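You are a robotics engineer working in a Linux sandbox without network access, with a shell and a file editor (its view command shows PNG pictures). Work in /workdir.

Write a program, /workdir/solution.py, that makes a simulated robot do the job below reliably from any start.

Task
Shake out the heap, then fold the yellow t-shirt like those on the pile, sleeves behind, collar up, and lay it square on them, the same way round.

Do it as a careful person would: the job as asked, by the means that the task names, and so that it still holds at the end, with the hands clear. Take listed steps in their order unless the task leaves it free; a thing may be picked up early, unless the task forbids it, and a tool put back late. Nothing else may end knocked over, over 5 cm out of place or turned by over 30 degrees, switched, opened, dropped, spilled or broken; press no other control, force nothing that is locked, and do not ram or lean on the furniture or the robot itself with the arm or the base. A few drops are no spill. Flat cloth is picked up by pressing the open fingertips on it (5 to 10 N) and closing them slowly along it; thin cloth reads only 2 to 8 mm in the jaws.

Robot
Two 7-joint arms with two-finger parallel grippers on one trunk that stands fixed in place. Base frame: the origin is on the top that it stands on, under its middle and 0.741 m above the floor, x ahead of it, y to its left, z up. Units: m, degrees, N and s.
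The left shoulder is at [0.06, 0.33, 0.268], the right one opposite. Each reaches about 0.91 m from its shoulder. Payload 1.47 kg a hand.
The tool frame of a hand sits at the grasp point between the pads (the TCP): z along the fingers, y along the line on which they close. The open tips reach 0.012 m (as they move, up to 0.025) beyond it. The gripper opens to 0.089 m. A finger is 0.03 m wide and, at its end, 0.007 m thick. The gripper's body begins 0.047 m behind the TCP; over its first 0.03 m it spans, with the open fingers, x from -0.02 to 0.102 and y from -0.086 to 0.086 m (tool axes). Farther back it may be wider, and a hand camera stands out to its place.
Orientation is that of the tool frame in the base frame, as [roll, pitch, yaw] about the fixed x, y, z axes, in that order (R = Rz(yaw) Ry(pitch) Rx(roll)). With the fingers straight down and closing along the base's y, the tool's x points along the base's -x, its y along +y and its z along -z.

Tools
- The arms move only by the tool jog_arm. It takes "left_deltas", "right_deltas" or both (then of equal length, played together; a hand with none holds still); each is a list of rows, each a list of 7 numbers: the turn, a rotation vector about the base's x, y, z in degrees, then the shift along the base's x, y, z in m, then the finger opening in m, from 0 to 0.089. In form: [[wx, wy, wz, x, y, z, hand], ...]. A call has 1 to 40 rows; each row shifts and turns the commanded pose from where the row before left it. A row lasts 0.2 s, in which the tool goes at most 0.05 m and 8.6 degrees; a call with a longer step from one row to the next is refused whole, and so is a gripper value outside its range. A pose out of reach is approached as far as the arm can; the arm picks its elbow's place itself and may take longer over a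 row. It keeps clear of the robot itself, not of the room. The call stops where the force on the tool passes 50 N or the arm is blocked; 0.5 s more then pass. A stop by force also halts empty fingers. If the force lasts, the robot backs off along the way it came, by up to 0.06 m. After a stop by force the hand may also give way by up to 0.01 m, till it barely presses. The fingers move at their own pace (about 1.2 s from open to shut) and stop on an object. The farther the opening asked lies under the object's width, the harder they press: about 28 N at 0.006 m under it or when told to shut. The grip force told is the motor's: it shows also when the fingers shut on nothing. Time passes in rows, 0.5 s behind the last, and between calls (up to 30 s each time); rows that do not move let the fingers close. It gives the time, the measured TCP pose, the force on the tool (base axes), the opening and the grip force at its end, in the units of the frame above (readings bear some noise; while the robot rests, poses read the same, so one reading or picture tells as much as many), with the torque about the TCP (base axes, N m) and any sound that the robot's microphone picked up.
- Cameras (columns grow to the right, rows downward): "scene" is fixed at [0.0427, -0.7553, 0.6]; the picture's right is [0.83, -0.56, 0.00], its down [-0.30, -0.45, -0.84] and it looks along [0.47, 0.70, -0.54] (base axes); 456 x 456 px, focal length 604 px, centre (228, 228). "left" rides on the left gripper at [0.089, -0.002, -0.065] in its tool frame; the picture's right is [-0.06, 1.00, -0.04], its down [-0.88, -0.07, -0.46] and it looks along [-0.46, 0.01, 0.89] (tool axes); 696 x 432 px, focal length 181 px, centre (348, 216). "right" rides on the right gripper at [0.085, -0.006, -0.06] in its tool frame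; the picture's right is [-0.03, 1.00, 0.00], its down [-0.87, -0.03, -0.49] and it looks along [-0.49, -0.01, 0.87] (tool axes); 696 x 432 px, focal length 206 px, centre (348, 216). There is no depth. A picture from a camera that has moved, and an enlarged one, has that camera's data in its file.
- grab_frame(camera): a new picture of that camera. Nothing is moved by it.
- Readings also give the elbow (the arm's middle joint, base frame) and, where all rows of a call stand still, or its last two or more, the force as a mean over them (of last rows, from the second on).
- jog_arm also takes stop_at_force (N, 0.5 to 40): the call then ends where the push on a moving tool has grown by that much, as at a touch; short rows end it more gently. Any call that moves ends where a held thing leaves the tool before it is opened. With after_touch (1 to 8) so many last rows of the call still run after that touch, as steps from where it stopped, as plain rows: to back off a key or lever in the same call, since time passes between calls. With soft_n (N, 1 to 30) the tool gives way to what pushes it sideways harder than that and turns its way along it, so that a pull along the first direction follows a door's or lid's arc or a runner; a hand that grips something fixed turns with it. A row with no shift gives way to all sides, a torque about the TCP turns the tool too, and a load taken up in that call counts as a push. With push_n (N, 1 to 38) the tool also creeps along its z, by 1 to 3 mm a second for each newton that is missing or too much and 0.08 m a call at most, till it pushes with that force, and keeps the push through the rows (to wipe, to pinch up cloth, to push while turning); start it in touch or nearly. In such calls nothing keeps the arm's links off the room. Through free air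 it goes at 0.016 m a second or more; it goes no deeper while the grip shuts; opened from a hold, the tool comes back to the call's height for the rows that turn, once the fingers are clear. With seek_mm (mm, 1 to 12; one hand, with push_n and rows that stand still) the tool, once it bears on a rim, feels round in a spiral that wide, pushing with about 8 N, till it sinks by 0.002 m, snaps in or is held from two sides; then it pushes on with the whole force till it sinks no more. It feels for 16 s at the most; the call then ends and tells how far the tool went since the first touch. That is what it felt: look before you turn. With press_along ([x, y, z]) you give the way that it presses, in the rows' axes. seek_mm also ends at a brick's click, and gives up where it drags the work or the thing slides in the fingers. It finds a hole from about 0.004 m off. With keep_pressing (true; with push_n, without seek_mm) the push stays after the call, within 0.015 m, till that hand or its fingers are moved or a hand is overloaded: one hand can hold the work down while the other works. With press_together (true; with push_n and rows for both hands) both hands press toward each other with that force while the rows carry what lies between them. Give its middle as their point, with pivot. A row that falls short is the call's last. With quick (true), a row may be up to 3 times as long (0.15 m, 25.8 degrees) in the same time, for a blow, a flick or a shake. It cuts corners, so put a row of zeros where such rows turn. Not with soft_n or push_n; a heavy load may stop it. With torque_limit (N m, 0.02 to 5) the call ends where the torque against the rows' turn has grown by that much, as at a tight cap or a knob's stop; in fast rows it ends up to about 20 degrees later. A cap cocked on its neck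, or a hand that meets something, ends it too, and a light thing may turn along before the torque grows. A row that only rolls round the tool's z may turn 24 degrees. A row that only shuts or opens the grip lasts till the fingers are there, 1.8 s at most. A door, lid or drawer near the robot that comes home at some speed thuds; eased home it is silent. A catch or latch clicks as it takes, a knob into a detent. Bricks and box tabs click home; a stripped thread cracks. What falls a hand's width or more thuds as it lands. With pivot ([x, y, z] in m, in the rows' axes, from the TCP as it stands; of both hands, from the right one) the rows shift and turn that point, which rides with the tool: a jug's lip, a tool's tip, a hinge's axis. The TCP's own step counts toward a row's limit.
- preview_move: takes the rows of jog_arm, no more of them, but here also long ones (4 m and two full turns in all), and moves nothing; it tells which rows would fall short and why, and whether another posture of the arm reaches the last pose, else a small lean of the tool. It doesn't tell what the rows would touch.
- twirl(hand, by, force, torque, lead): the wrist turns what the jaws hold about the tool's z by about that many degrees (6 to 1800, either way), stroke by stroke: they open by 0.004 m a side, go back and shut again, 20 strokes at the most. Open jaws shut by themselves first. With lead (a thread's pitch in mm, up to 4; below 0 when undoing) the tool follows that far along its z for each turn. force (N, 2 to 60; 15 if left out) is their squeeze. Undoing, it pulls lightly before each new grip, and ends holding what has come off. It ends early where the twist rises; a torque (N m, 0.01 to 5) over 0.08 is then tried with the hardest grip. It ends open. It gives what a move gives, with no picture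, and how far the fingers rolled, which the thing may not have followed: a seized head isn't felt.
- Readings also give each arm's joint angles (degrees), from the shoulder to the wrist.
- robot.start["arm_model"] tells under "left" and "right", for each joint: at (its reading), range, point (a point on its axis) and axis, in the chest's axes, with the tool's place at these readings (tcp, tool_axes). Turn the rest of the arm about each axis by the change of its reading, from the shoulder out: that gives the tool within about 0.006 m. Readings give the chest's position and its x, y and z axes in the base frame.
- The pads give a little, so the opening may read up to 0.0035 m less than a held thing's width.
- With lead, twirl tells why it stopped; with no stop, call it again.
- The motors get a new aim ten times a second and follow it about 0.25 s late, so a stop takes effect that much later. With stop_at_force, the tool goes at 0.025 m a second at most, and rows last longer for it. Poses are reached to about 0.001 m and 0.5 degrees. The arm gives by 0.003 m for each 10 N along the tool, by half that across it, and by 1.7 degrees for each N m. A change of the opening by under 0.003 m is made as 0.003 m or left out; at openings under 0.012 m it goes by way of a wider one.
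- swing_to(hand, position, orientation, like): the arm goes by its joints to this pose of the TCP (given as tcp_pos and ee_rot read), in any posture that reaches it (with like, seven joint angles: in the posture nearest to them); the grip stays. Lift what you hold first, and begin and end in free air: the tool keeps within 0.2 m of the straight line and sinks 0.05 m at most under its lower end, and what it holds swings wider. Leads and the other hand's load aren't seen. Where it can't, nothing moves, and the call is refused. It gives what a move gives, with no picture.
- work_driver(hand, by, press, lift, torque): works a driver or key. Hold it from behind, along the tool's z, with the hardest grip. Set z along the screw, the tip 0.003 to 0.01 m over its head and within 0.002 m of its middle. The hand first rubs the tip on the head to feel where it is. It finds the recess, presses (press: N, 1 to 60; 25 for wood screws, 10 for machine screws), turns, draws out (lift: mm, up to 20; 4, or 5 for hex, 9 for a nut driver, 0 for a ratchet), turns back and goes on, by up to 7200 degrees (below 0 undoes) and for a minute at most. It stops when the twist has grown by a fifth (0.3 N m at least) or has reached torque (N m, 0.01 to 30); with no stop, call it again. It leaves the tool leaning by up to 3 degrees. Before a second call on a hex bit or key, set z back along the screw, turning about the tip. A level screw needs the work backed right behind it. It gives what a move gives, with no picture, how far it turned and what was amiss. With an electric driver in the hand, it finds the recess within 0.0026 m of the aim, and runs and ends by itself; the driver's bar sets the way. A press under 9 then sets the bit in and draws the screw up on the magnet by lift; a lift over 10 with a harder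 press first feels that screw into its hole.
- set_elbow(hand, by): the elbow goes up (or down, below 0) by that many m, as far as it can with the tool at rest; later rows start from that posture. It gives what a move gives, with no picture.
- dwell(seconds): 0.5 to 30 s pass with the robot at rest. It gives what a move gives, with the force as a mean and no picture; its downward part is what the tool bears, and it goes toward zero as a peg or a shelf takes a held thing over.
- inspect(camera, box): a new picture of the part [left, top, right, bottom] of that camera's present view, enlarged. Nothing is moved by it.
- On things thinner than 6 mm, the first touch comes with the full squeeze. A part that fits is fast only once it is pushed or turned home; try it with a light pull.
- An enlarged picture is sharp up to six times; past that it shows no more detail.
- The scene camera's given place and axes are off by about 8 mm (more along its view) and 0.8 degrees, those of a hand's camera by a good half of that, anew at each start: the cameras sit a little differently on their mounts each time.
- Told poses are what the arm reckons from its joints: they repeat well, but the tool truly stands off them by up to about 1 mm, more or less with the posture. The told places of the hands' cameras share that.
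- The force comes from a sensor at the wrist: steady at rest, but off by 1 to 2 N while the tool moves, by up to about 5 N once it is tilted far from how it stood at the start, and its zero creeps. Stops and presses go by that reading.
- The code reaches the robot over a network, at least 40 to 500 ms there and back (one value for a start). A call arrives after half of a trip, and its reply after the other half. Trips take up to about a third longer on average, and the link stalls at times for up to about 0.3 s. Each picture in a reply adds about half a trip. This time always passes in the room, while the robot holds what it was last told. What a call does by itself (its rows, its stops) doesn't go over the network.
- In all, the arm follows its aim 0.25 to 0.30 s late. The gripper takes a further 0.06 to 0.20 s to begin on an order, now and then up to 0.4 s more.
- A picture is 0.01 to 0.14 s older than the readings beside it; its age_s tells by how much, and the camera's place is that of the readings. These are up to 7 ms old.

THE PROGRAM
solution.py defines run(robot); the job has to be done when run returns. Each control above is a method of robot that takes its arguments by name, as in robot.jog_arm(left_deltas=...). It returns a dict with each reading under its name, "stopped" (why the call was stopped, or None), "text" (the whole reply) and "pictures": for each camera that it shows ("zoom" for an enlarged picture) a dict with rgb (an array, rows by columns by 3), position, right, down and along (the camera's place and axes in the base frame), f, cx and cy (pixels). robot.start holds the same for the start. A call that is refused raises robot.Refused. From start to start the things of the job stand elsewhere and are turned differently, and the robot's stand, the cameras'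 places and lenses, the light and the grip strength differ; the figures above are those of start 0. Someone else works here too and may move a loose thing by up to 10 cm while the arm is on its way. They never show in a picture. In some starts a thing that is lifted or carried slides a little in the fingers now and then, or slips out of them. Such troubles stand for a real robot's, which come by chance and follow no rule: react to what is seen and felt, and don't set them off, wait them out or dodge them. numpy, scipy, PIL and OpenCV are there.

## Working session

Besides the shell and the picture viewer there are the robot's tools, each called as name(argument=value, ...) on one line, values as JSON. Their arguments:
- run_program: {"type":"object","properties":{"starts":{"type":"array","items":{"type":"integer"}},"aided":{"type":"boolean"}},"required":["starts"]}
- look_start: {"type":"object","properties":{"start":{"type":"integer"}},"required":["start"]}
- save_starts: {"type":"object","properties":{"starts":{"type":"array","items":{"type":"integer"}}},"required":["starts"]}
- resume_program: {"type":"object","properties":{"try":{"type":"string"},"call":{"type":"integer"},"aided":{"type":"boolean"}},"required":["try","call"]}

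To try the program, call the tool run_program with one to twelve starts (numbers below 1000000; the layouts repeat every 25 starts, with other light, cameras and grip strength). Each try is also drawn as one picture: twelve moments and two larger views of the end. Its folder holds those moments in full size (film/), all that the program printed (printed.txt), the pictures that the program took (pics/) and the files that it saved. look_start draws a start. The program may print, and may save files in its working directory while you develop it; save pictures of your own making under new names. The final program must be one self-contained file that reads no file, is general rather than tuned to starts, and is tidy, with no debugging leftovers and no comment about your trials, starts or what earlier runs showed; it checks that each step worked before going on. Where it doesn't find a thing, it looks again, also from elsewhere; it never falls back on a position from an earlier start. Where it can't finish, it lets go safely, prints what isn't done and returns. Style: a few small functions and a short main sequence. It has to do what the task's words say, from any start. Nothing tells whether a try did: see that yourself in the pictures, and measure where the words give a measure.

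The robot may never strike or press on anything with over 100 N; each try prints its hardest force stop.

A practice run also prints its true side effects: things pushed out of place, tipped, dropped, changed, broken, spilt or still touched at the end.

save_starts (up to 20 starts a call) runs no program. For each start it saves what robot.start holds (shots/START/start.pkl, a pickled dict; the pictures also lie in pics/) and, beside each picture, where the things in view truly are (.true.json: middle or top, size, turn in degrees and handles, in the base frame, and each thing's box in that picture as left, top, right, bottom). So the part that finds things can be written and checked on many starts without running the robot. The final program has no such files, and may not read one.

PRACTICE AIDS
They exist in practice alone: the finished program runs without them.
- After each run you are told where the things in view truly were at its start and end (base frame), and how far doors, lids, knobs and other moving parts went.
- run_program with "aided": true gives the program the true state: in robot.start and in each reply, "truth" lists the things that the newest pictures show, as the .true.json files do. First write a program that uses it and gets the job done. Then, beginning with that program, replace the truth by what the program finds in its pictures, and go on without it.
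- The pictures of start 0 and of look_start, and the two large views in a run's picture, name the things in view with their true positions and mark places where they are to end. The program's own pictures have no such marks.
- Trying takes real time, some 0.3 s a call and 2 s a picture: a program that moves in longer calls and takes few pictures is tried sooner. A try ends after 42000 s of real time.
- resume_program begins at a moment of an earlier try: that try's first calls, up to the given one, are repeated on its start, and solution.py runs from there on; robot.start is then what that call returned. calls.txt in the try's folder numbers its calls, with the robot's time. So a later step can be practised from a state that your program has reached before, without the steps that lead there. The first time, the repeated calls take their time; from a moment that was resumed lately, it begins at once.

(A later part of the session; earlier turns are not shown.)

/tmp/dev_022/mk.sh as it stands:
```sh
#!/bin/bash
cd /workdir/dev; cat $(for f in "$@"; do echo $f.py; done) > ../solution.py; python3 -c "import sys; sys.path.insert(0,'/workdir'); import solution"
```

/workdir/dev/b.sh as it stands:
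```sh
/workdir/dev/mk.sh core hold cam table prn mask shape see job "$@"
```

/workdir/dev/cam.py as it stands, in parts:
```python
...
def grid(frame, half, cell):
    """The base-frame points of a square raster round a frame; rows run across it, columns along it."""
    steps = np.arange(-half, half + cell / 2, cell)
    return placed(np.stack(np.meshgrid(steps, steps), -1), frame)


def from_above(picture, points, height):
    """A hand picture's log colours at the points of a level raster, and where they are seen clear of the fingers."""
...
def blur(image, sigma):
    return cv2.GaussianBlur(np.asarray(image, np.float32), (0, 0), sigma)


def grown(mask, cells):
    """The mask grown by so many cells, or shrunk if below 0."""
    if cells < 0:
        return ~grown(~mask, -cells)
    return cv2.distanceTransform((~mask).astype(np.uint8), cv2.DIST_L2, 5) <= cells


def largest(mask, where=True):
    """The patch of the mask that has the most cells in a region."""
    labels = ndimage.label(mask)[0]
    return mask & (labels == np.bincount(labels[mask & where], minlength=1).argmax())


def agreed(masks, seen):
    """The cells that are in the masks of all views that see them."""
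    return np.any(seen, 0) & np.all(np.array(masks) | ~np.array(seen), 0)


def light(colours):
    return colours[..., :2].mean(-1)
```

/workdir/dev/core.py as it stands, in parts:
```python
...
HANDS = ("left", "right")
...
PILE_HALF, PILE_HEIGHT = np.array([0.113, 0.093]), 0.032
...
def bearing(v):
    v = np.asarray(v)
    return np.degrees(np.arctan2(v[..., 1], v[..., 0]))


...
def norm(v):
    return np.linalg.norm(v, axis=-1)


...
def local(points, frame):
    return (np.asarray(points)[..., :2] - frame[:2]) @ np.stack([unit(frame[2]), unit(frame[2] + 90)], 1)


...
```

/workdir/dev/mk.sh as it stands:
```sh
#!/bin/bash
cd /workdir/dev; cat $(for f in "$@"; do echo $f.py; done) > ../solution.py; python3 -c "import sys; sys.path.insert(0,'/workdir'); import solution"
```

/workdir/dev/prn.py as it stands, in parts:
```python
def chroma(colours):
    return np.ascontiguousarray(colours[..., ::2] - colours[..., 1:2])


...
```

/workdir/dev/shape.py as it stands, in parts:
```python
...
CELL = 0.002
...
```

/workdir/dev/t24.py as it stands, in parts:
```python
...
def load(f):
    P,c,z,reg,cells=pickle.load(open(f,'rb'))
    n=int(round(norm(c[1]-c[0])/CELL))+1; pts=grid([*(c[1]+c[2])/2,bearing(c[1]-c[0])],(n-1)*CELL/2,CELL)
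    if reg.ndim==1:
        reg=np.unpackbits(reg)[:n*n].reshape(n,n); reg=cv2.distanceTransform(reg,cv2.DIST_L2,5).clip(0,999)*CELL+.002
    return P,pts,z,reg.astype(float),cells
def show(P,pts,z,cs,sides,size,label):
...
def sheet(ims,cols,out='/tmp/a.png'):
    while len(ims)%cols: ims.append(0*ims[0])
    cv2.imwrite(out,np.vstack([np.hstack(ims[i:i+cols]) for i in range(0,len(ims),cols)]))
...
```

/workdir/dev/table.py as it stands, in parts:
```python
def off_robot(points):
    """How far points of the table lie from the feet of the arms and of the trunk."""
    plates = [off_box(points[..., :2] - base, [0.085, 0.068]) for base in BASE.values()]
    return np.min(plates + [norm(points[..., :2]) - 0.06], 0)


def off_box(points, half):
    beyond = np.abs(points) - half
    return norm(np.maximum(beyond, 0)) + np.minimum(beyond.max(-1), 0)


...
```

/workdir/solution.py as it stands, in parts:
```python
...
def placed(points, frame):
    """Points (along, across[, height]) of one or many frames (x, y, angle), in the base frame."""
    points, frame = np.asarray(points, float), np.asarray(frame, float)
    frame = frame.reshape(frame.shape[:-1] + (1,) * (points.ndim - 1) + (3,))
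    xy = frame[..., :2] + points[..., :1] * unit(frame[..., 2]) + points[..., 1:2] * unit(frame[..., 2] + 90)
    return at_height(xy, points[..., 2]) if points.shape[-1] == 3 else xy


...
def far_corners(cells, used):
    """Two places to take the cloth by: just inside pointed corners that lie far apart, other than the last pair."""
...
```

View /tmp/a.png

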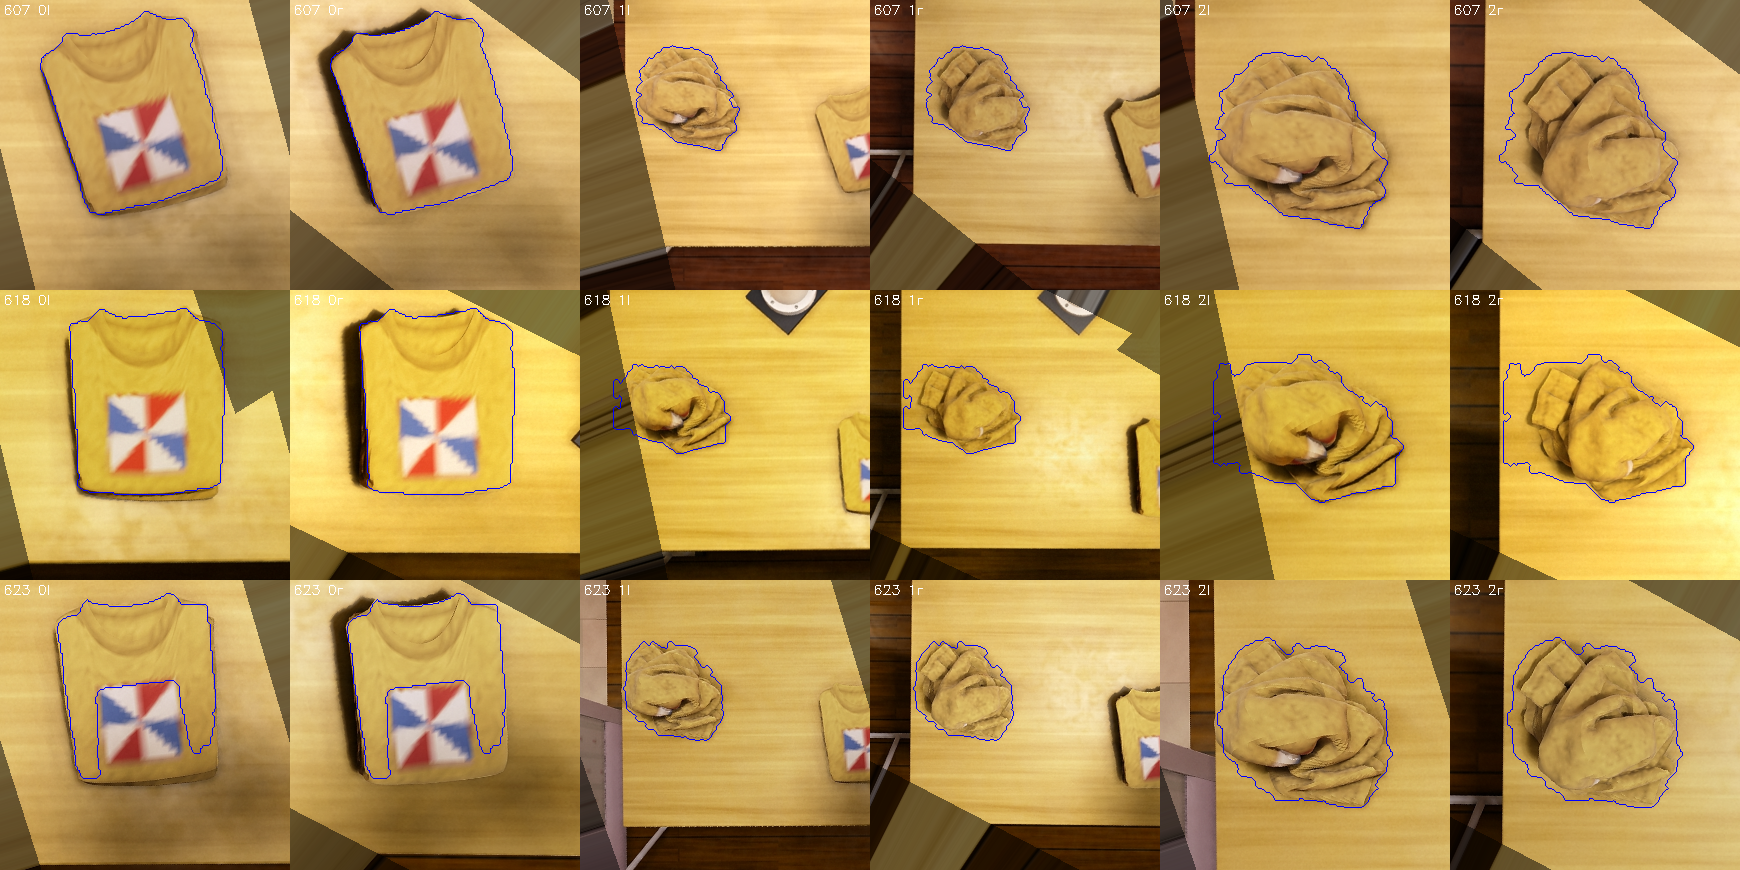

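```bash
cd /workdir/dev && ls /tmp/set | grep -v s0 | tr '\n' ' ' | cut -c1-900; cat t13.py | head -14; cat > t25.py <<'E'
from t24 import *
ims=[]
for r in ('607','618','623'):
    P,pts,z,reg,old=load(glob.glob(f'/workdir/runs/*{r}/c02.pkl')[0]); F=[*pts.mean((0,1)),bearing(pts[0,1]-pts[0,0])]
    Q=grid(F,.145,.001); col,seen=from_above(P[1],Q,z); L=light(col)
    print(r,P[1]['f'],P[1]['rgb'].shape,norm(P[1]['position']-[*F[:2],0])/P[1]['f'])
    g=lambda a,lo,hi: cv2.cvtColor(np.clip((a-lo)/(hi-lo)*255,0,255).astype(np.uint8),cv2.COLOR_GRAY2BGR)[::-1]
    n=lambda a:(lambda b:b-np.percentile(b,25))(np.log(a+1e-5))
    ims.append(np.clip(np.exp(col)-12,0,255).astype(np.uint8)[::-1,:,::-1])
    ims.append(g(L-blur(L,4),-.04,.04))
    c=blur(chroma(col),1); c-=np.median(c,(0,1)); ims.append(np.clip(128+np.dstack([c[...,1]*500,0*L,c[...,0]*1500]),0,255).astype(np.uint8)[::-1])
    ims.append(g(n(blur(np.abs(cv2.Sobel(blur(L,2.8),-1,2,0)),3)),0,2))
    ims.append(g(n(blur(np.abs(cv2.Sobel(blur(L,1.5),-1,3,0,ksize=5)),2)),0,2))
    dy,dx=np.gradient(blur(L,.8)-blur(L,4)); ims.append(g(np.hypot(dx,dy),0,.03))
sheet(ims,6)
E
python3 t25.py
```

```text
022_200_s1.pkl 022_200_s2.pkl 022_200_s3.pkl 022_200_s4.pkl 022_200_s5.pkl 022_203_s1.pkl 022_203_s2.pkl 022_203_s3.pkl 022_203_s4.pkl 022_203_s5.pkl 022_204_s1.pkl 022_204_s2.pkl 022_204_s3.pkl 022_204_s4.pkl 022_204_s5.pkl 022_217_s1.pkl 022_217_s2.pkl 022_217_s3.pkl 022_217_s4.pkl 022_217_s5.pkl 022_218_s1.pkl 022_218_s2.pkl 022_218_s3.pkl 022_218_s4.pkl 022_218_s5.pkl 022_218_s6.pkl 022_218_s7.pkl 022_218_s8.pkl 022_219_s1.pkl 022_219_s2.pkl 022_219_s3.pkl 022_219_s4.pkl 022_219_s5.pkl 022_219_s6.pkl 023_225_s1.pkl 023_225_s2.pkl 023_225_s3.pkl 023_225_s4.pkl 023_225_s5.pkl 023_225_s6.pkl 023_228_s1.pkl 023_228_s2.pkl 023_228_s3.pkl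 023_228_s4.pkl 023_228_s5.pkl 023_228_s6.pkl 023_244_s1.pkl 023_244_s2.pkl 023_244_s3.pkl 023_244_s4.pkl 023_244_s5.pkl 023_250_s1.pkl 023_250_s2.pkl 023_250_s3.pkl 023_250_s4.pkl 023_250_s5.pkl 023_250_s6.pkl 023_250_s7.pkl 023_267_s1.pkl 023_267_s2.pkl 
# masks of all states with cameras trued on the pile's print -> /tmp/masks.pkl
import glob,pickle,time,sys
for f in ['core','cam','table','prn','mask']: exec(open(f'/workdir/dev/{f}.py').read())
PRINT_SIZE=0.092
TB=pickle.load(open('/tmp/tables.pkl','rb'))
def free(S,P):
    return np.min([-off_box(local(P,S['t'][0]),S['t'][1]), off_robot(P), off_box(local(P, S['pile']),[.115, .095])], 0)
ROT={}; out={}
for fn in sorted(glob.glob(f'/tmp/set/*.pkl')):
    S=pickle.load(open(fn,'rb')); P=S['P']; run=fn[9:16]; S['t']=TB[run]
    if 'trued' not in S:
      for h in HANDS:
        if (run,h) not in ROT:
            p=P[h,'full']; F,s=find_print(p,S['z']+.032,S['pile'],0.1)
607 600.9 (432, 696, 3) 0.0011102095999274083
618 662.0 (432, 696, 3) 0.0010133217848495603
623 575.4 (432, 696, 3) 0.0011568136611766592
```

View /tmp/a.png

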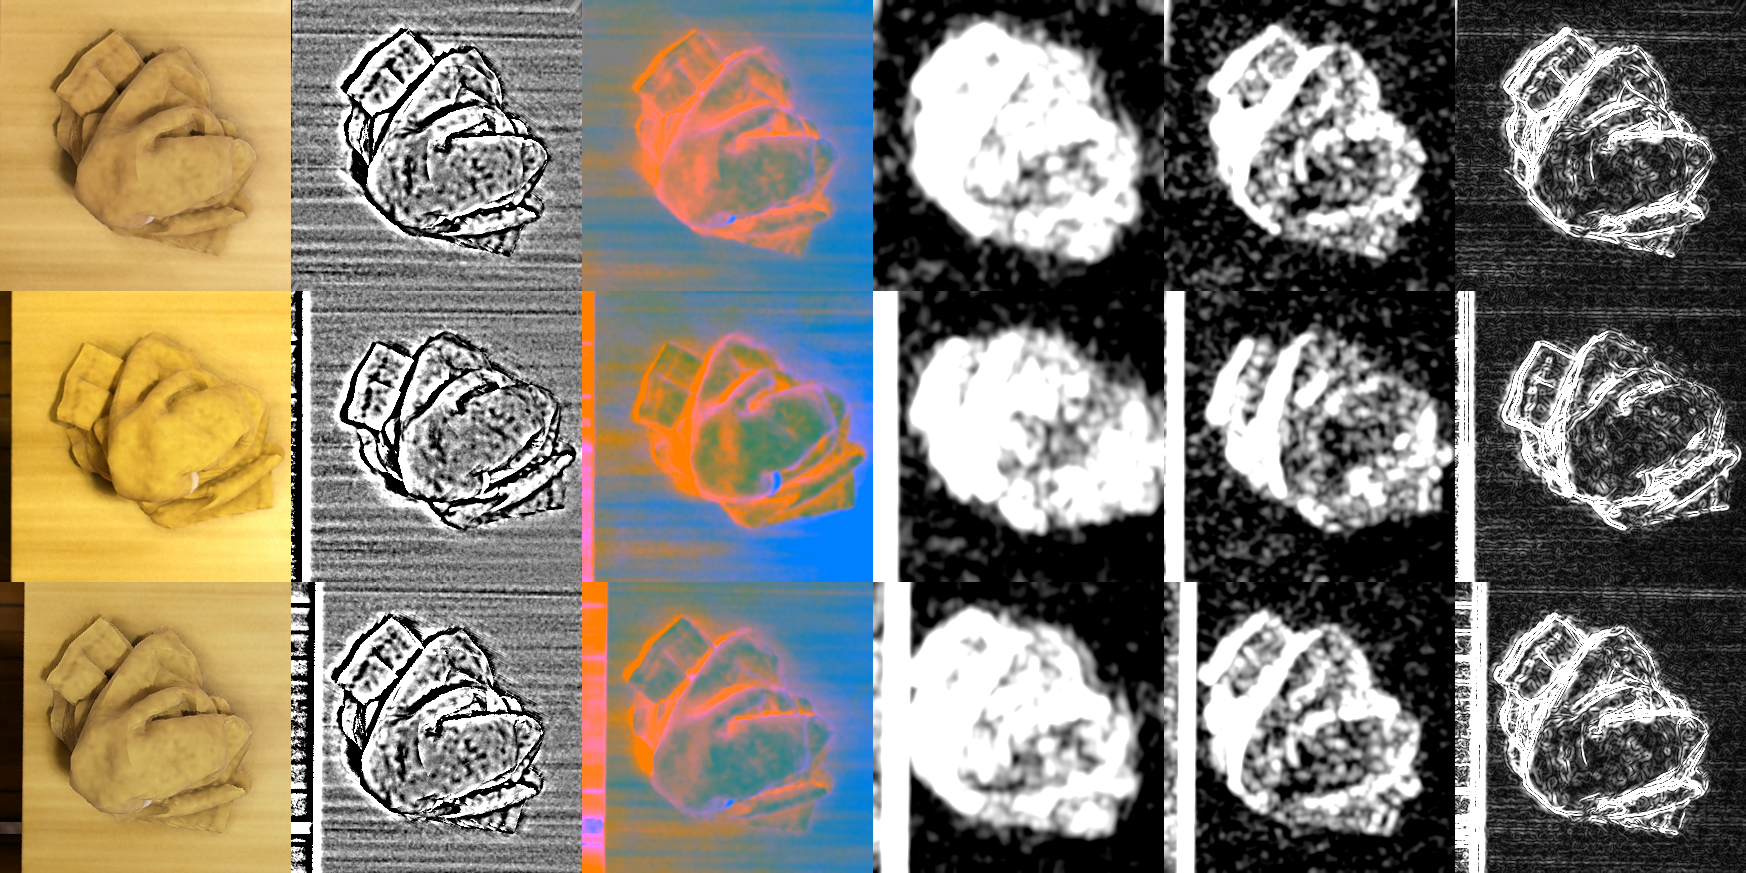

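```bash
cd /workdir/dev && sed -n 15,30p t13.py; cat > t26.py <<'E'
from t24 import *
TB=pickle.load(open('/workdir/dev/tables.pkl','rb'))
def old(name):
    S=pickle.load(open(f'/tmp/set/{name}.pkl','rb')); F,h=TB[name[:7]]
    M=MASKS[name]; M=M if isinstance(M,np.ndarray) else M[0]
    c,r=cv2.minEnclosingCircle(M.astype(np.float32)); pts=grid([*c,F[2]],r+.06,CELL)
    ins=np.min([-off_box(local(pts,F),h), off_robot(pts), off_box(local(pts, S['pile']),PILE_HALF)], 0)
    return [S['P'][k,'zoom'] for k in HANDS],pts,S['z']+.004,ins,M
MASKS=pickle.load(open('/tmp/masks.pkl','rb'))
def case(a):
    if ':' not in a: return old(a)
    r,k=a.split(':'); return load(sorted(glob.glob(sorted(glob.glob(f'/workdir/runs/*{r}'))[-1]+'/c[0-9]*.pkl'))[int(k)])
g=lambda a,lo,hi: cv2.cvtColor(np.clip((a-lo)/(hi-lo)*255,0,255).astype(np.uint8),cv2.COLOR_GRAY2BGR)[::-1]
if __name__=='__main__':
  ims=[]
  for a in sys.argv[1:]:
    P,pts,z,reg,_=case(a)
    for p in P:
        col,seen=from_above(p,pts,z); L=light(col); f=blur(L,.6)-blur(L,2)
        f2=f-ndimage.median_filter(f,(1,41)); s=np.percentile(blur(np.abs(f2),4)[seen],25); print(a,s.round(4),end=' ')
        ims+=[cv2.resize(i,(300,300)) for i in (np.clip(np.exp(col)-12,0,255).astype(np.uint8)[::-1,:,::-1],g(f,-.03,.03),g(-f2/s,4,6))]
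  sheet(ims,6)
E
python3 -c "
import pickle; M=pickle.load(open('/tmp/masks.pkl','rb')); print(list(M)[:3],len(M),type(list(M.values())[0]))"; python3 t26.py 022_218_s2 022_218_s5 022_204_s3 022_217_s2
```

```text
            a,b=at_height([F[:2],placed([-.043,.002],S['pile'])],S['z']+.032)-p['position']
            ROT[run,h]=Rotation.from_rotvec(np.cross(a,b)/norm(a)/norm(b)*(s>0.5))
            if s<0.8: print(run,h,s)
        for k,p in P.items():
            if h in k:
                for ax in ('right','down','along'): p[ax]=ROT[run,h].apply(p[ax])
      S['trued']=1; pickle.dump(S,open(fn,'wb'))
    G=grid([*S['T']['centre'][:2],S['t'][0][2]],0.32,0.002)
    ps=[P[h] if run[:3] in('011','012') else P[h,'tight'] for h in HANDS]
    C=find_cloth(ps,G,S['z']+0.003,free(S,G)>0.004)
    out[fn[9:-4]]=dict(cells=C.astype(np.float32),T=S['T'],prints=None)
pickle.dump(out,open('/tmp/masks.pkl','wb'))
['011_200_s0', '011_210_s0', '011_211_s0'] 143 <class 'dict'>Traceback (most recent call last):
  File "/workdir/dev/t26.py", line 17, in <module>
    P,pts,z,reg,_=case(a)
                  ~~~~^^^
  File "/workdir/dev/t26.py", line 11, in case
    if ':' not in a: return old(a)
                            ~~~^^^
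  File "/workdir/dev/t26.py", line 5, in old
    M=MASKS[name]; M=M if isinstance(M,np.ndarray) else M[0]
                                                        ~^^^
KeyError: 0
```

View /tmp/a.png

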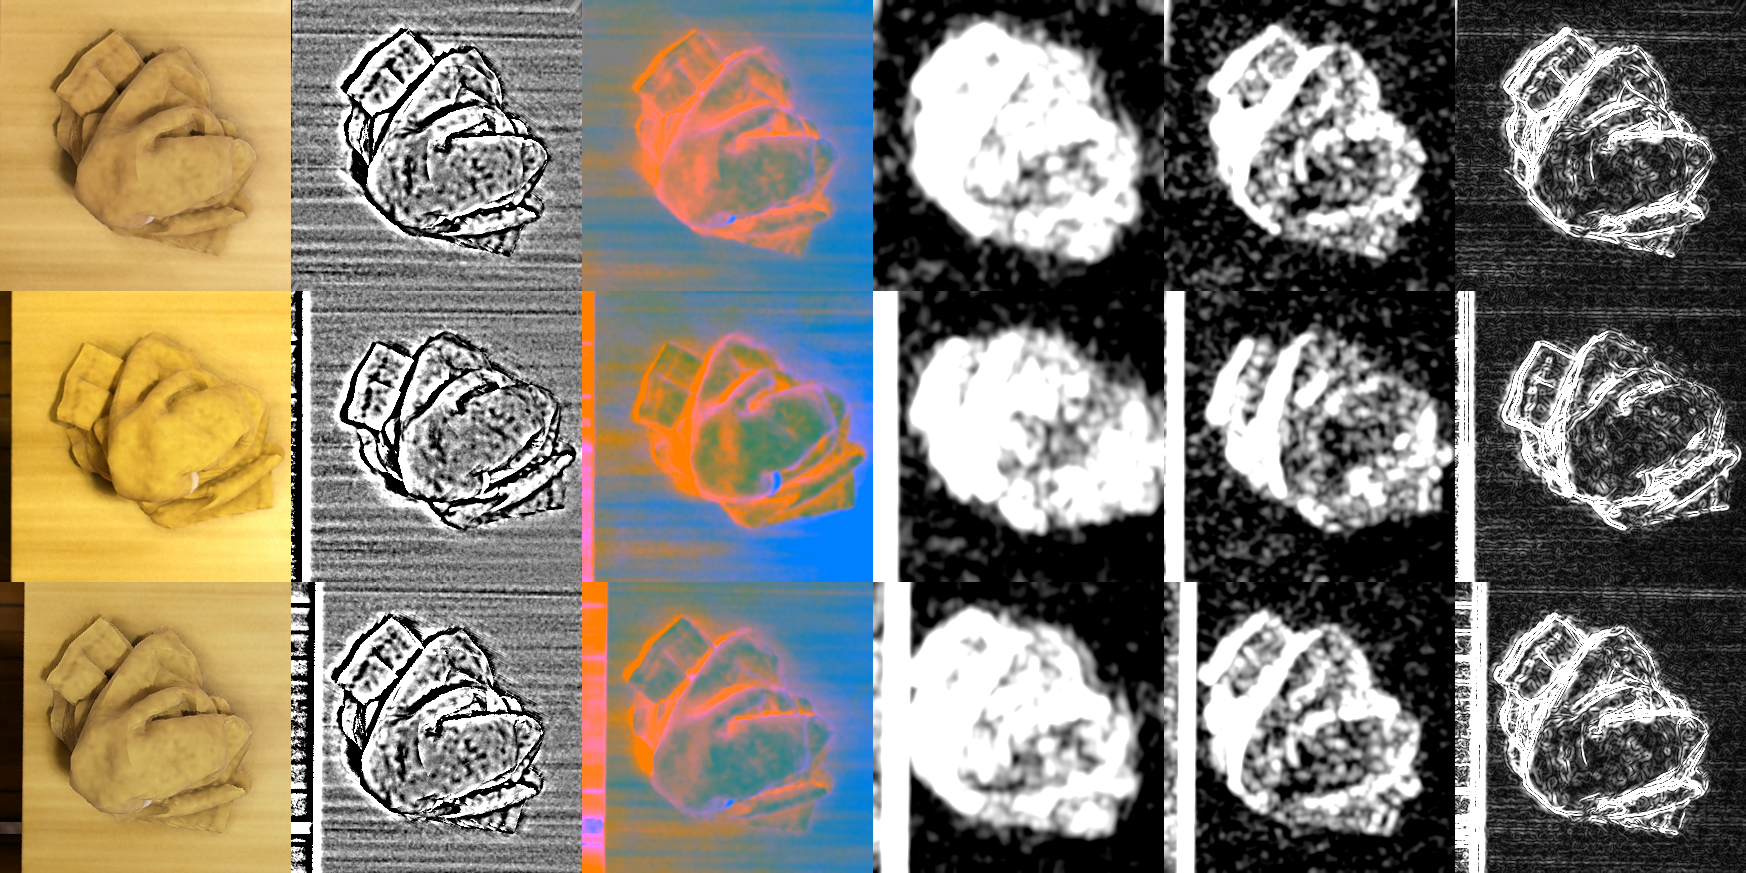

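```bash
cd /workdir/dev && sed -i "s/M=MASKS\[name\]; M=.*/M=MASKS[name]['cells']/; s/\[S\['P'\]\[k,'zoom'\] for k in HANDS\]/[S['P'][k] if name[:3] in ('011','012') else S['P'][k,'tight'] for k in HANDS]/" t26.py && python3 t26.py 022_218_s2 022_218_s5 022_204_s3 022_217_s2
```

```text
022_218_s2 0.0037 022_218_s2 0.0033 022_218_s5 0.0046 022_218_s5 0.0042 022_204_s3 0.0029 022_204_s3 0.0048 022_217_s2 0.0029 022_217_s2 0.0031 
```

View /tmp/a.png

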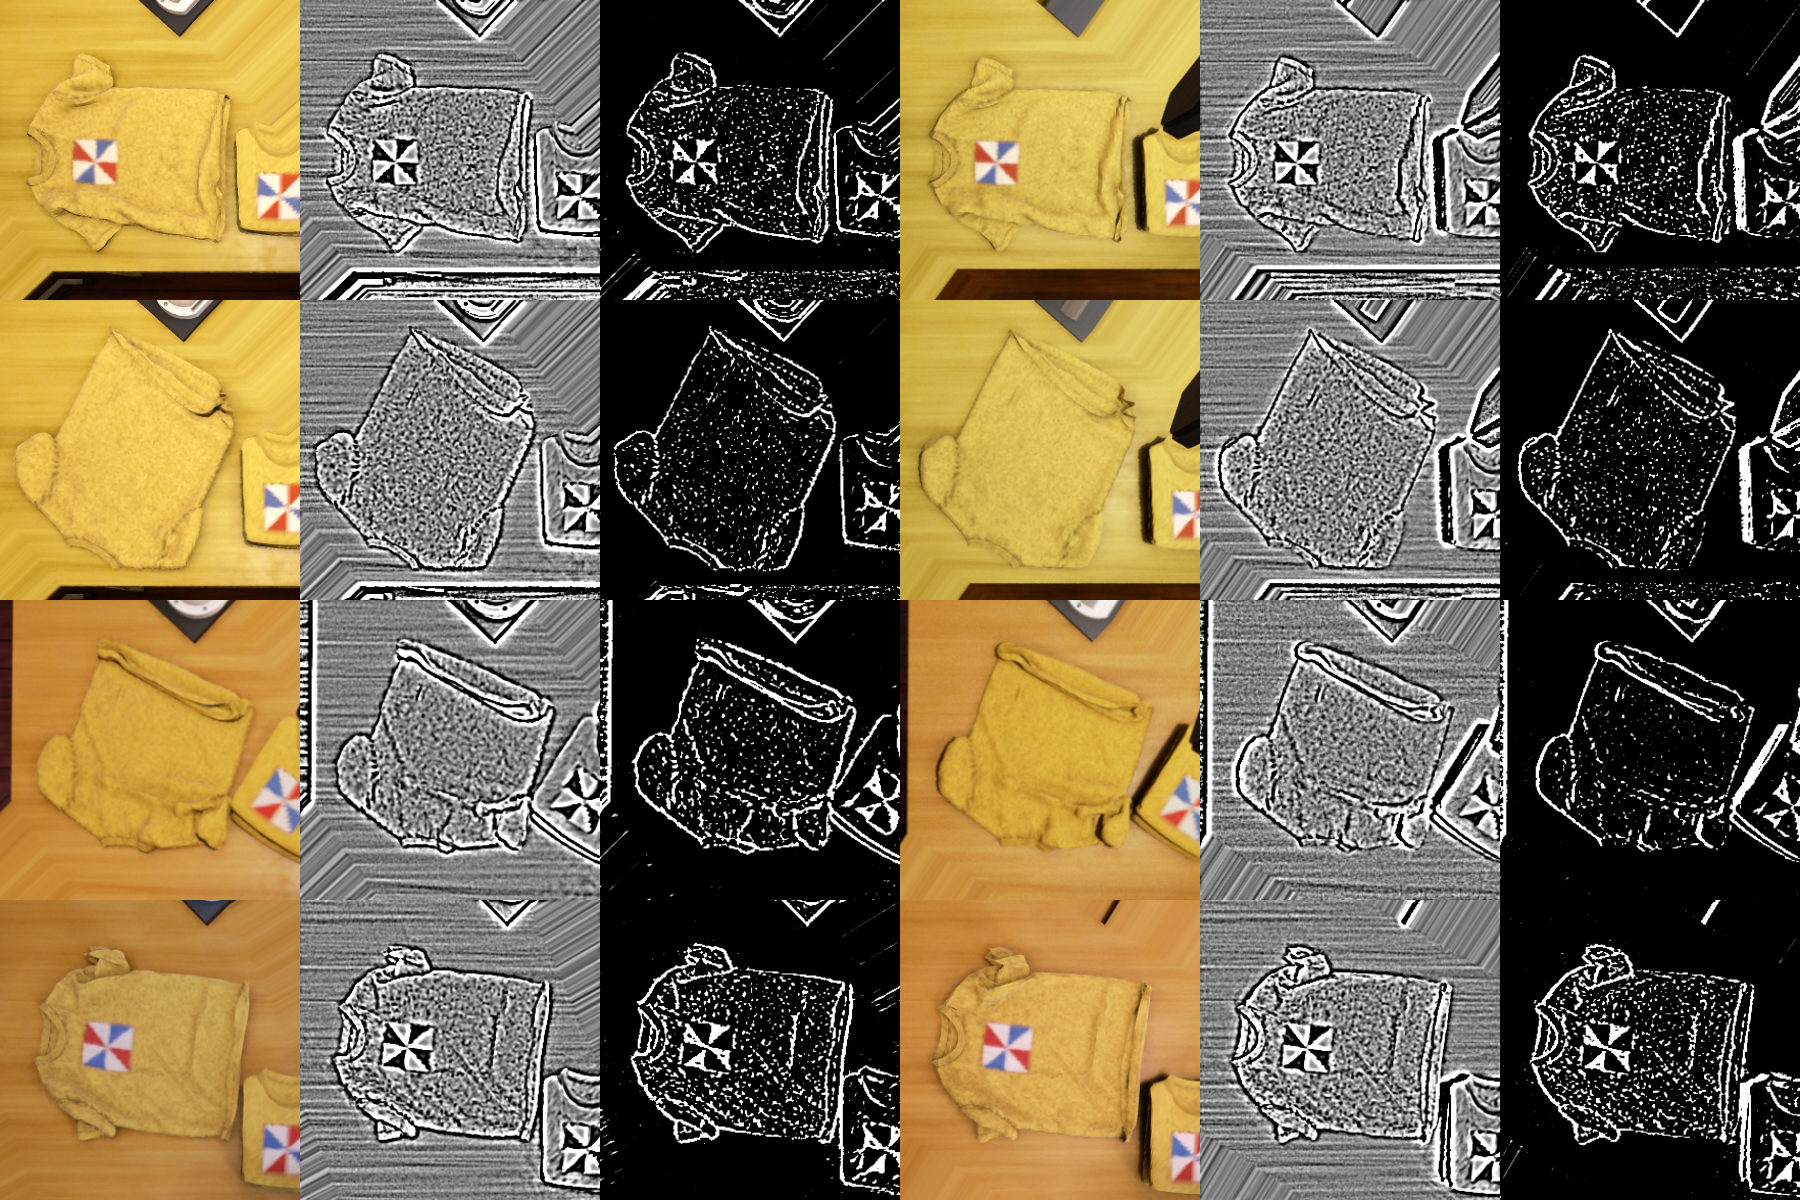

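```bash
cd /workdir && cp dev/mask.py dev/mask_old.py && cat > dev/mask.py <<'E'


def tidied(mask, gap=2):
    """The largest patch of the mask, without gaps, holes and thin parts."""
    closed = grown(ndimage.binary_fill_holes(grown(mask, gap)), -gap)
    return grown(largest(grown(closed, -3)), 4.5) & closed


def specks(colours, seen):
    """The cells that are darker than their neighbours, other than by the grain of wood along the raster's rows."""
    detail = blur(light(colours), 0.6) - blur(light(colours), 2)
    detail -= np.clip(ndimage.median_filter(detail, (1, 41)), -0.012, 0.012)
    return seen & (detail < -4.5 * np.percentile(blur(np.abs(detail), 4)[seen], 25)) if seen.any() else seen


def cloth_odds(colours, cloth, wood):
    """Log odds that a cell is cloth rather than wood, with their colours learnt from two samples."""
    colours = blur(colours, 0.7)
    if cloth.any():
        cloth = cloth & (norm(chroma(colours) - np.median(chroma(colours)[cloth], 0)) < 0.25)
    if min(cloth.sum(), wood.sum()) < 100:
        return 0
    cloth, wood = colours[cloth], colours[wood]
    way = np.linalg.solve((np.cov(cloth.T) + np.cov(wood.T) + 1e-5 * np.eye(3)) / 2, cloth.mean(0) - wood.mean(0))
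    contrast = (cloth.mean(0) - wood.mean(0)) @ way
    return np.clip((colours - (cloth.mean(0) + wood.mean(0)) / 2) @ way, -5, 5) * min(contrast / 25, 1)


def find_cloth(pictures, points, height, inside):
    """The points of a raster along the grain that are cloth in all pictures: it has specks and a dark rim.

    inside tells how far each point lies inside the part of the table that is searched."""
    colours, seen = zip(*[from_above(picture, points, height) for picture in pictures])
    floor = [(inside < 0.025) & (light(c) < np.percentile(light(c), 75) - 0.9) for c in colours]
    seen = [s & (inside > 0.003) & ~grown(f, 2) for s, f in zip(seen, floor)]
    specked = [tidied(specks(c, s), 7) for c, s in zip(colours, seen)]
    sure, masks = grown(agreed(specked, seen), -4), []
    for view, visible, patch in zip(colours, seen, specked):
        odds = cloth_odds(view, visible & sure, visible & grown(patch, 20) & ~grown(patch, 1))
        masks.append(tidied(visible & (blur(odds + np.where(grown(patch, -1), 2, -2), 0.7) > 0)))
    return points[tidied(agreed(masks, seen))]
E
dev/b.sh; cd dev; cat > t27.py <<'E'
# compare the present find_cloth with stored masks on everything; show the worst
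from t26 import *
names=[k for k in MASKS]+[f"{d.split('start')[-1].split('/')[0]}:{int(d[-6:-4])}" for d in sorted(glob.glob('/workdir/runs/*/c[0-9]*.pkl'))]
res=[]
for a in names:
    P,pts,z,reg,o=case(a); c=find_cloth(P,pts,z,reg)
    d=max(spatial.cKDTree(c).query(o[::3])[0].max(),spatial.cKDTree(o).query(c[::3])[0].max()) if len(c) else 1
    res.append((d,a,c))
res.sort(key=lambda r:-r[0]); print(len(res),np.percentile([r[0] for r in res],[50,75,90]).round(4).tolist())
k=int(sys.argv[1]); ims=[]
for d,a,c in res[k:k+28]:
    P,pts,z,reg,o=case(a); h=(len(pts)-1)*CELL/2; F=np.r_[pts.mean((0,1)),bearing(pts[0,1]-pts[0,0])]
    ims+=show(P,pts,z,[o[np.abs(local(o,F)).max(1)<h],c],'r',250,f'{a} {d:.3f} ')
sheet(ims,7)
E
time python3 t27.py 0
```

```text
234 [0.004, 0.0107, 0.0286]
real	1m4.564s
user	0m53.204s
sys	0m1.330s
```

View /tmp/a.png

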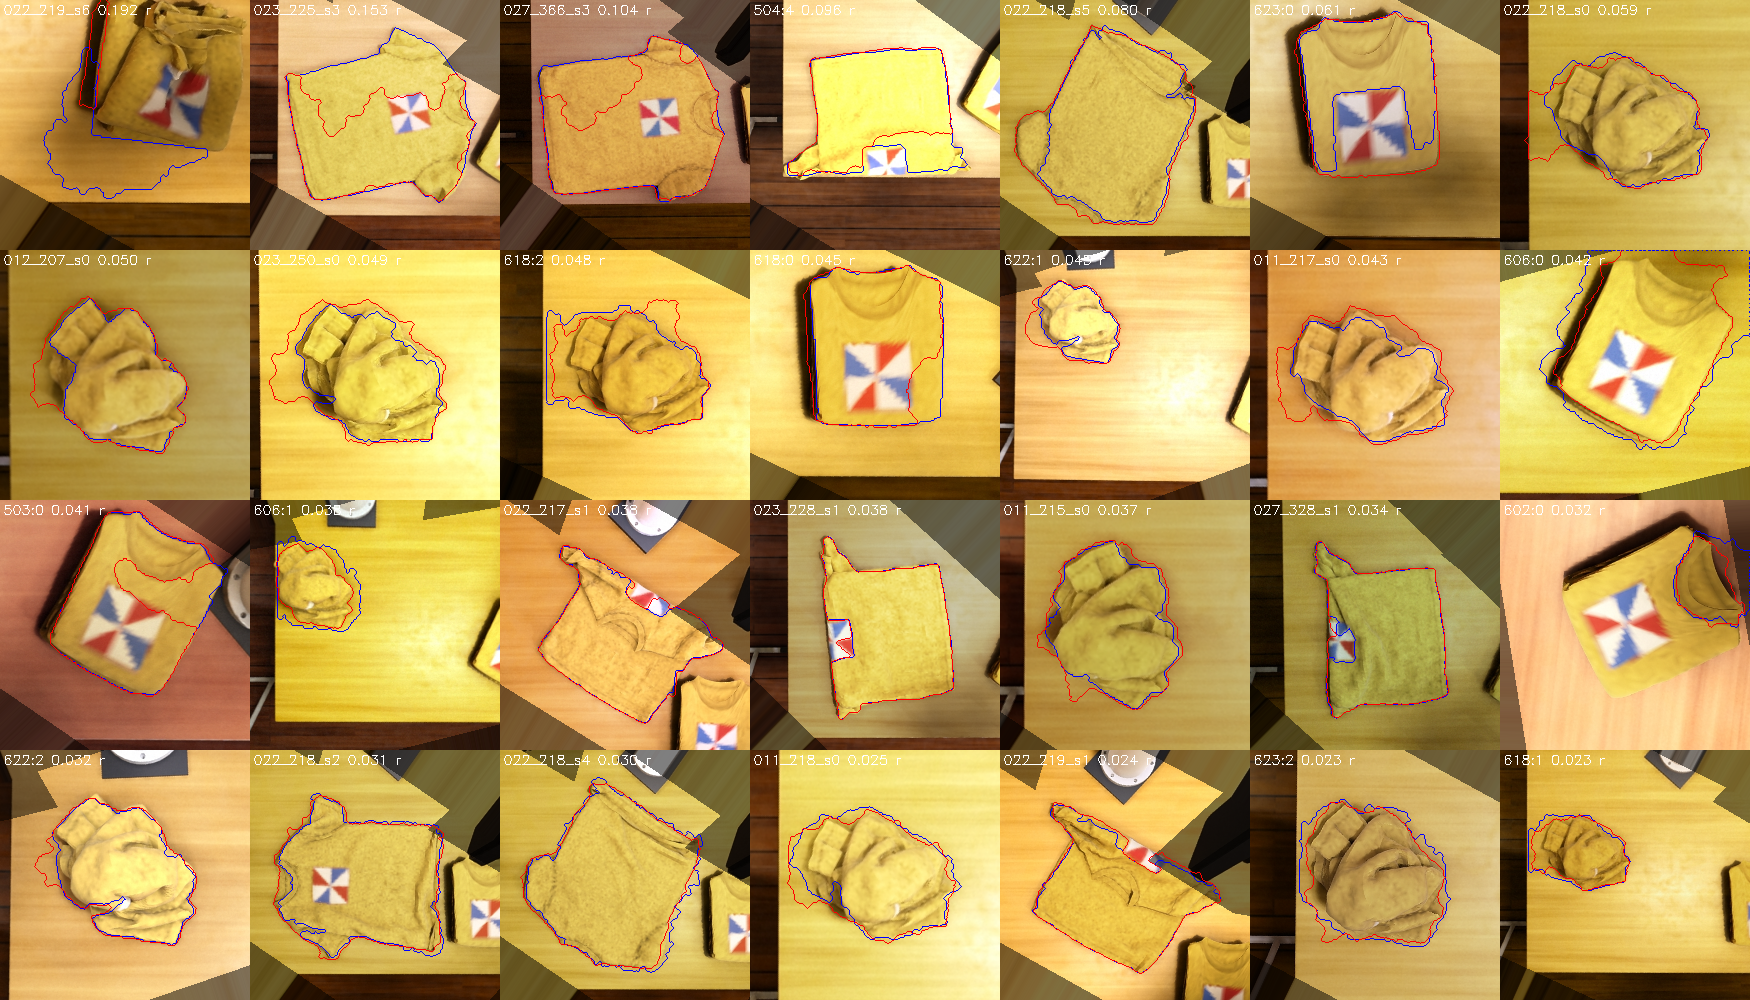

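```bash
cd /workdir && cat > dev/mask.py <<'E'


def tidied(mask, gap=2):
    """The largest patch of the mask, without gaps, holes and thin parts."""
    closed = grown(ndimage.binary_fill_holes(grown(mask, gap)), -gap)
    return grown(largest(grown(closed, -3)), 4.5) & closed


def against_wood(detail, seen):
    """Fine detail, in units of how much of it the smoothest quarter of the view has."""
    return seen * detail / (np.percentile(blur(np.abs(detail), 4)[seen], 25) + 1e-4) if seen.any() else 0 * detail


def textured(colours, seen):
    """The patch that has the specks and the dark rim of cloth. Wood is smooth along the rows, the way of its grain."""
    rough = against_wood(cv2.Sobel(blur(light(colours), 1.4), -1, 2, 0), grown(seen, -3))
    rough = tidied(blur(np.minimum(np.abs(rough), 4), 4) > Q['rough'])
    detail = blur(light(colours), 0.6) - blur(light(colours), 2)
    detail = against_wood(detail - np.clip(ndimage.median_filter(detail, (1, 41)), -0.012, 0.012), seen)
    return tidied((detail < -Q['speck']) | (detail < -2.5) & grown(rough, -Q['in1']) | grown(rough, -Q['in2']), Q['gap'])


def cloth_odds(colours, cloth, wood):
    """Log odds that a cell is cloth rather than wood, by hues learnt from two samples; shading does not count."""
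    colours = blur(colours, 0.7)
    if cloth.any():
        cloth = cloth & (norm(chroma(colours) - np.median(chroma(colours)[cloth], 0)) < 0.25)
    if min(cloth.sum(), wood.sum()) < 100:
        return 0
    cloth, wood = colours[cloth], colours[wood]
    shading = np.cov(wood.T).sum(0)
    spread = (np.cov(cloth.T) + np.cov(wood.T)) / 2 + Q['reg'] * np.eye(3) + Q['sh'] * np.outer(shading, shading) / (shading @ shading)
    way = np.linalg.solve(spread, cloth.mean(0) - wood.mean(0))
    return np.clip((colours - (cloth.mean(0) + wood.mean(0)) / 2) @ way, -5, 5) * min((cloth.mean(0) - wood.mean(0)) @ way / Q['con'], 1)


def find_cloth(pictures, points, height, inside):
    """The points of a raster along the grain that are cloth in all pictures.

    inside tells how far each point lies inside the part of the table that is searched."""
    colours, seen = zip(*[from_above(picture, points, height) for picture in pictures])
    floor = [(inside < 0.025) & (light(c) < np.percentile(light(c), 75) - 0.9) for c in colours]
    seen = [s & (inside > 0.003) & ~grown(f, 2) for s, f in zip(seen, floor)]
    patches = [textured(c, s) for c, s in zip(colours, seen)]
    sure, masks = grown(agreed(patches, seen), -4), []
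    for view, visible, patch in zip(colours, seen, patches):
        odds = cloth_odds(view, visible & sure, visible & grown(patch, Q['ring']) & ~grown(patch, 1))
        masks.append(tidied(visible & (blur(odds + np.where(grown(patch, -1), 2, -2), 0.7) > 0) | grown(patch, -Q['deep'])))
    return points[tidied(agreed(masks, seen))]
Q=dict(rough=1.7,speck=4.5,in1=8,in2=14,gap=7,reg=5e-5,sh=1,con=15,ring=20,deep=12)
E
dev/b.sh; cd dev; cat > t27.py <<'E'
# compare the present find_cloth with references on everything; show the worst
from t26 import *
import solution
def cuffs(a):
    if ':' not in a: c=MASKS[a]['T']['own_corners']
    else: c=[v['T']['own_corners'] for k,v in MASKS.items() if k.endswith('s0') and int(k[4:7])%25==int(a.split(':')[0])%25][0]
    c=np.array(c)[2:,:2]; return np.r_[c.mean(0),bearing(c[1]-c[0])],c
HEAP=local(case('645:2')[4],cuffs('645:2')[0])
names=[k for k in MASKS if k!='022_219_s6']+[f"{d.split('start')[-1].split('/')[0]}:{int(d[-6:-4])}" for d in sorted(glob.glob('/workdir/runs/0[23][90]*/c[0-9]*.pkl')) if d[-6:-4]!='00' and d[-11:-8] not in('502','602')]
C={}
for a in names:
    P,pts,z,reg,o=case(a); heap=a.endswith('s0') or a[-2:] in (':1',':2')
    C[a]=[{k:v for k,v in p.items()} for p in P],pts.astype(np.float32),z,reg.astype(np.float32),placed(HEAP,cuffs(a)[0]) if heap else o,heap
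def score():
    res=[]
    for a,(P,pts,z,reg,o,heap) in C.items():
        c=find_cloth(P,pts,z,reg)
        d=max(spatial.cKDTree(c).query(o[::3])[0].max(),spatial.cKDTree(o).query(c[::3])[0].max()) if len(c) else 1
        e=norm(far_corners(c,[])[:,None]-cuffs(a)[1]).min(0).max() if heap else 0
        res.append((max(d,2*e),a,c,heap,e))
    res.sort(key=lambda r:-r[0])
    print(*[np.round(1000*np.percentile([r[i] for r in res if r[3]==h],[50,75,90,97,100])).tolist() for h,i in ((True,0),(True,4),(False,0))])
    return res
if __name__=='__main__':
  base=dict(getattr(solution,'Q',{}))
  for arg in sys.argv[1:] or ['']:
    if base: Q.update(base); Q.update(eval(f'dict({arg})'))
    print(arg,end=' '); res=score()
  ims=[]
  for d,a,c,_,e in res[:21]:
    P,pts,z,reg,o,_=C[a]; pts=case(a)[1]; h=(len(pts)-1)*CELL/2; F=np.r_[pts.mean((0,1)),bearing(pts[0,1]-pts[0,0])]
    ims+=show(P,pts,z,[o[np.abs(local(o,F)).max(1)<h],c],'r',250,f'{a} {d:.3f} {e:.3f} ')
  sheet(ims,7)
E
time python3 t27.py con=1e9 sh=0 ""
```

```text
con=1e9 [52.0, 122.0, 196.0, 230.0, 300.0] [25.0, 61.0, 98.0, 115.0, 150.0] [22.0, 42.0, 54.0, 78.0, 234.0]
sh=0 Traceback (most recent call last):
  File "/workdir/dev/t27.py", line 28, in <module>
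    print(arg,end=' '); res=score()
                            ~~~~~^^
  File "/workdir/dev/t27.py", line 19, in score
    e=norm(far_corners(c,[])[:,None]-cuffs(a)[1]).min(0).max() if heap else 0
           ~~~~~~~~~~~^^^^^^
  File "/workdir/solution.py", line 478, in far_corners
    rim = cells[spatial.ConvexHull(cells).vertices]
                ~~~~~~~~~~~~~~~~~~^^^^^^^
  File "scipy/spatial/_qhull.pyx", line 2492, in scipy.spatial._qhull.ConvexHull.__init__
  File "scipy/spatial/_qhull.pyx", line 280, in scipy.spatial._qhull._Qhull.__init__
ValueError: No points given

real	1m44.164s
user	1m30.964s
sys	0m2.164s
```

```bash
cd /workdir/dev; sed -i 's/if heap else 0$/if heap and len(c)>9 else 0/' t27.py; cat > t28.py <<'E'
from t26 import *
ims=[]
for a in sys.argv[1:]:
    P,pts,z,reg,_=case(a)
    for p in P:
        colours,seen=from_above(p,pts,z); seen&=reg>.003
        rough = against_wood(cv2.Sobel(blur(light(colours), 1.4), -1, 2, 0), grown(seen, -3))
        detail = blur(light(colours), 0.6) - blur(light(colours), 2)
        detail = against_wood(detail - np.clip(ndimage.median_filter(detail, (1, 41)), -0.012, 0.012), seen)
        m=textured(colours,seen); im=np.clip(np.exp(colours)-12,0,255).astype(np.uint8); im[m&~grown(m,-1)]=255,0,0
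        ims+=[cv2.resize(i,(250,250)) for i in (im[::-1,:,::-1],g(blur(np.minimum(np.abs(rough), 4), 4),1,3),g(-detail,2.5,6.5))]
sheet(ims,6)
E
python3 t28.py 023_250_s0 618:2 023_225_s3
```

```text
(no output)
```

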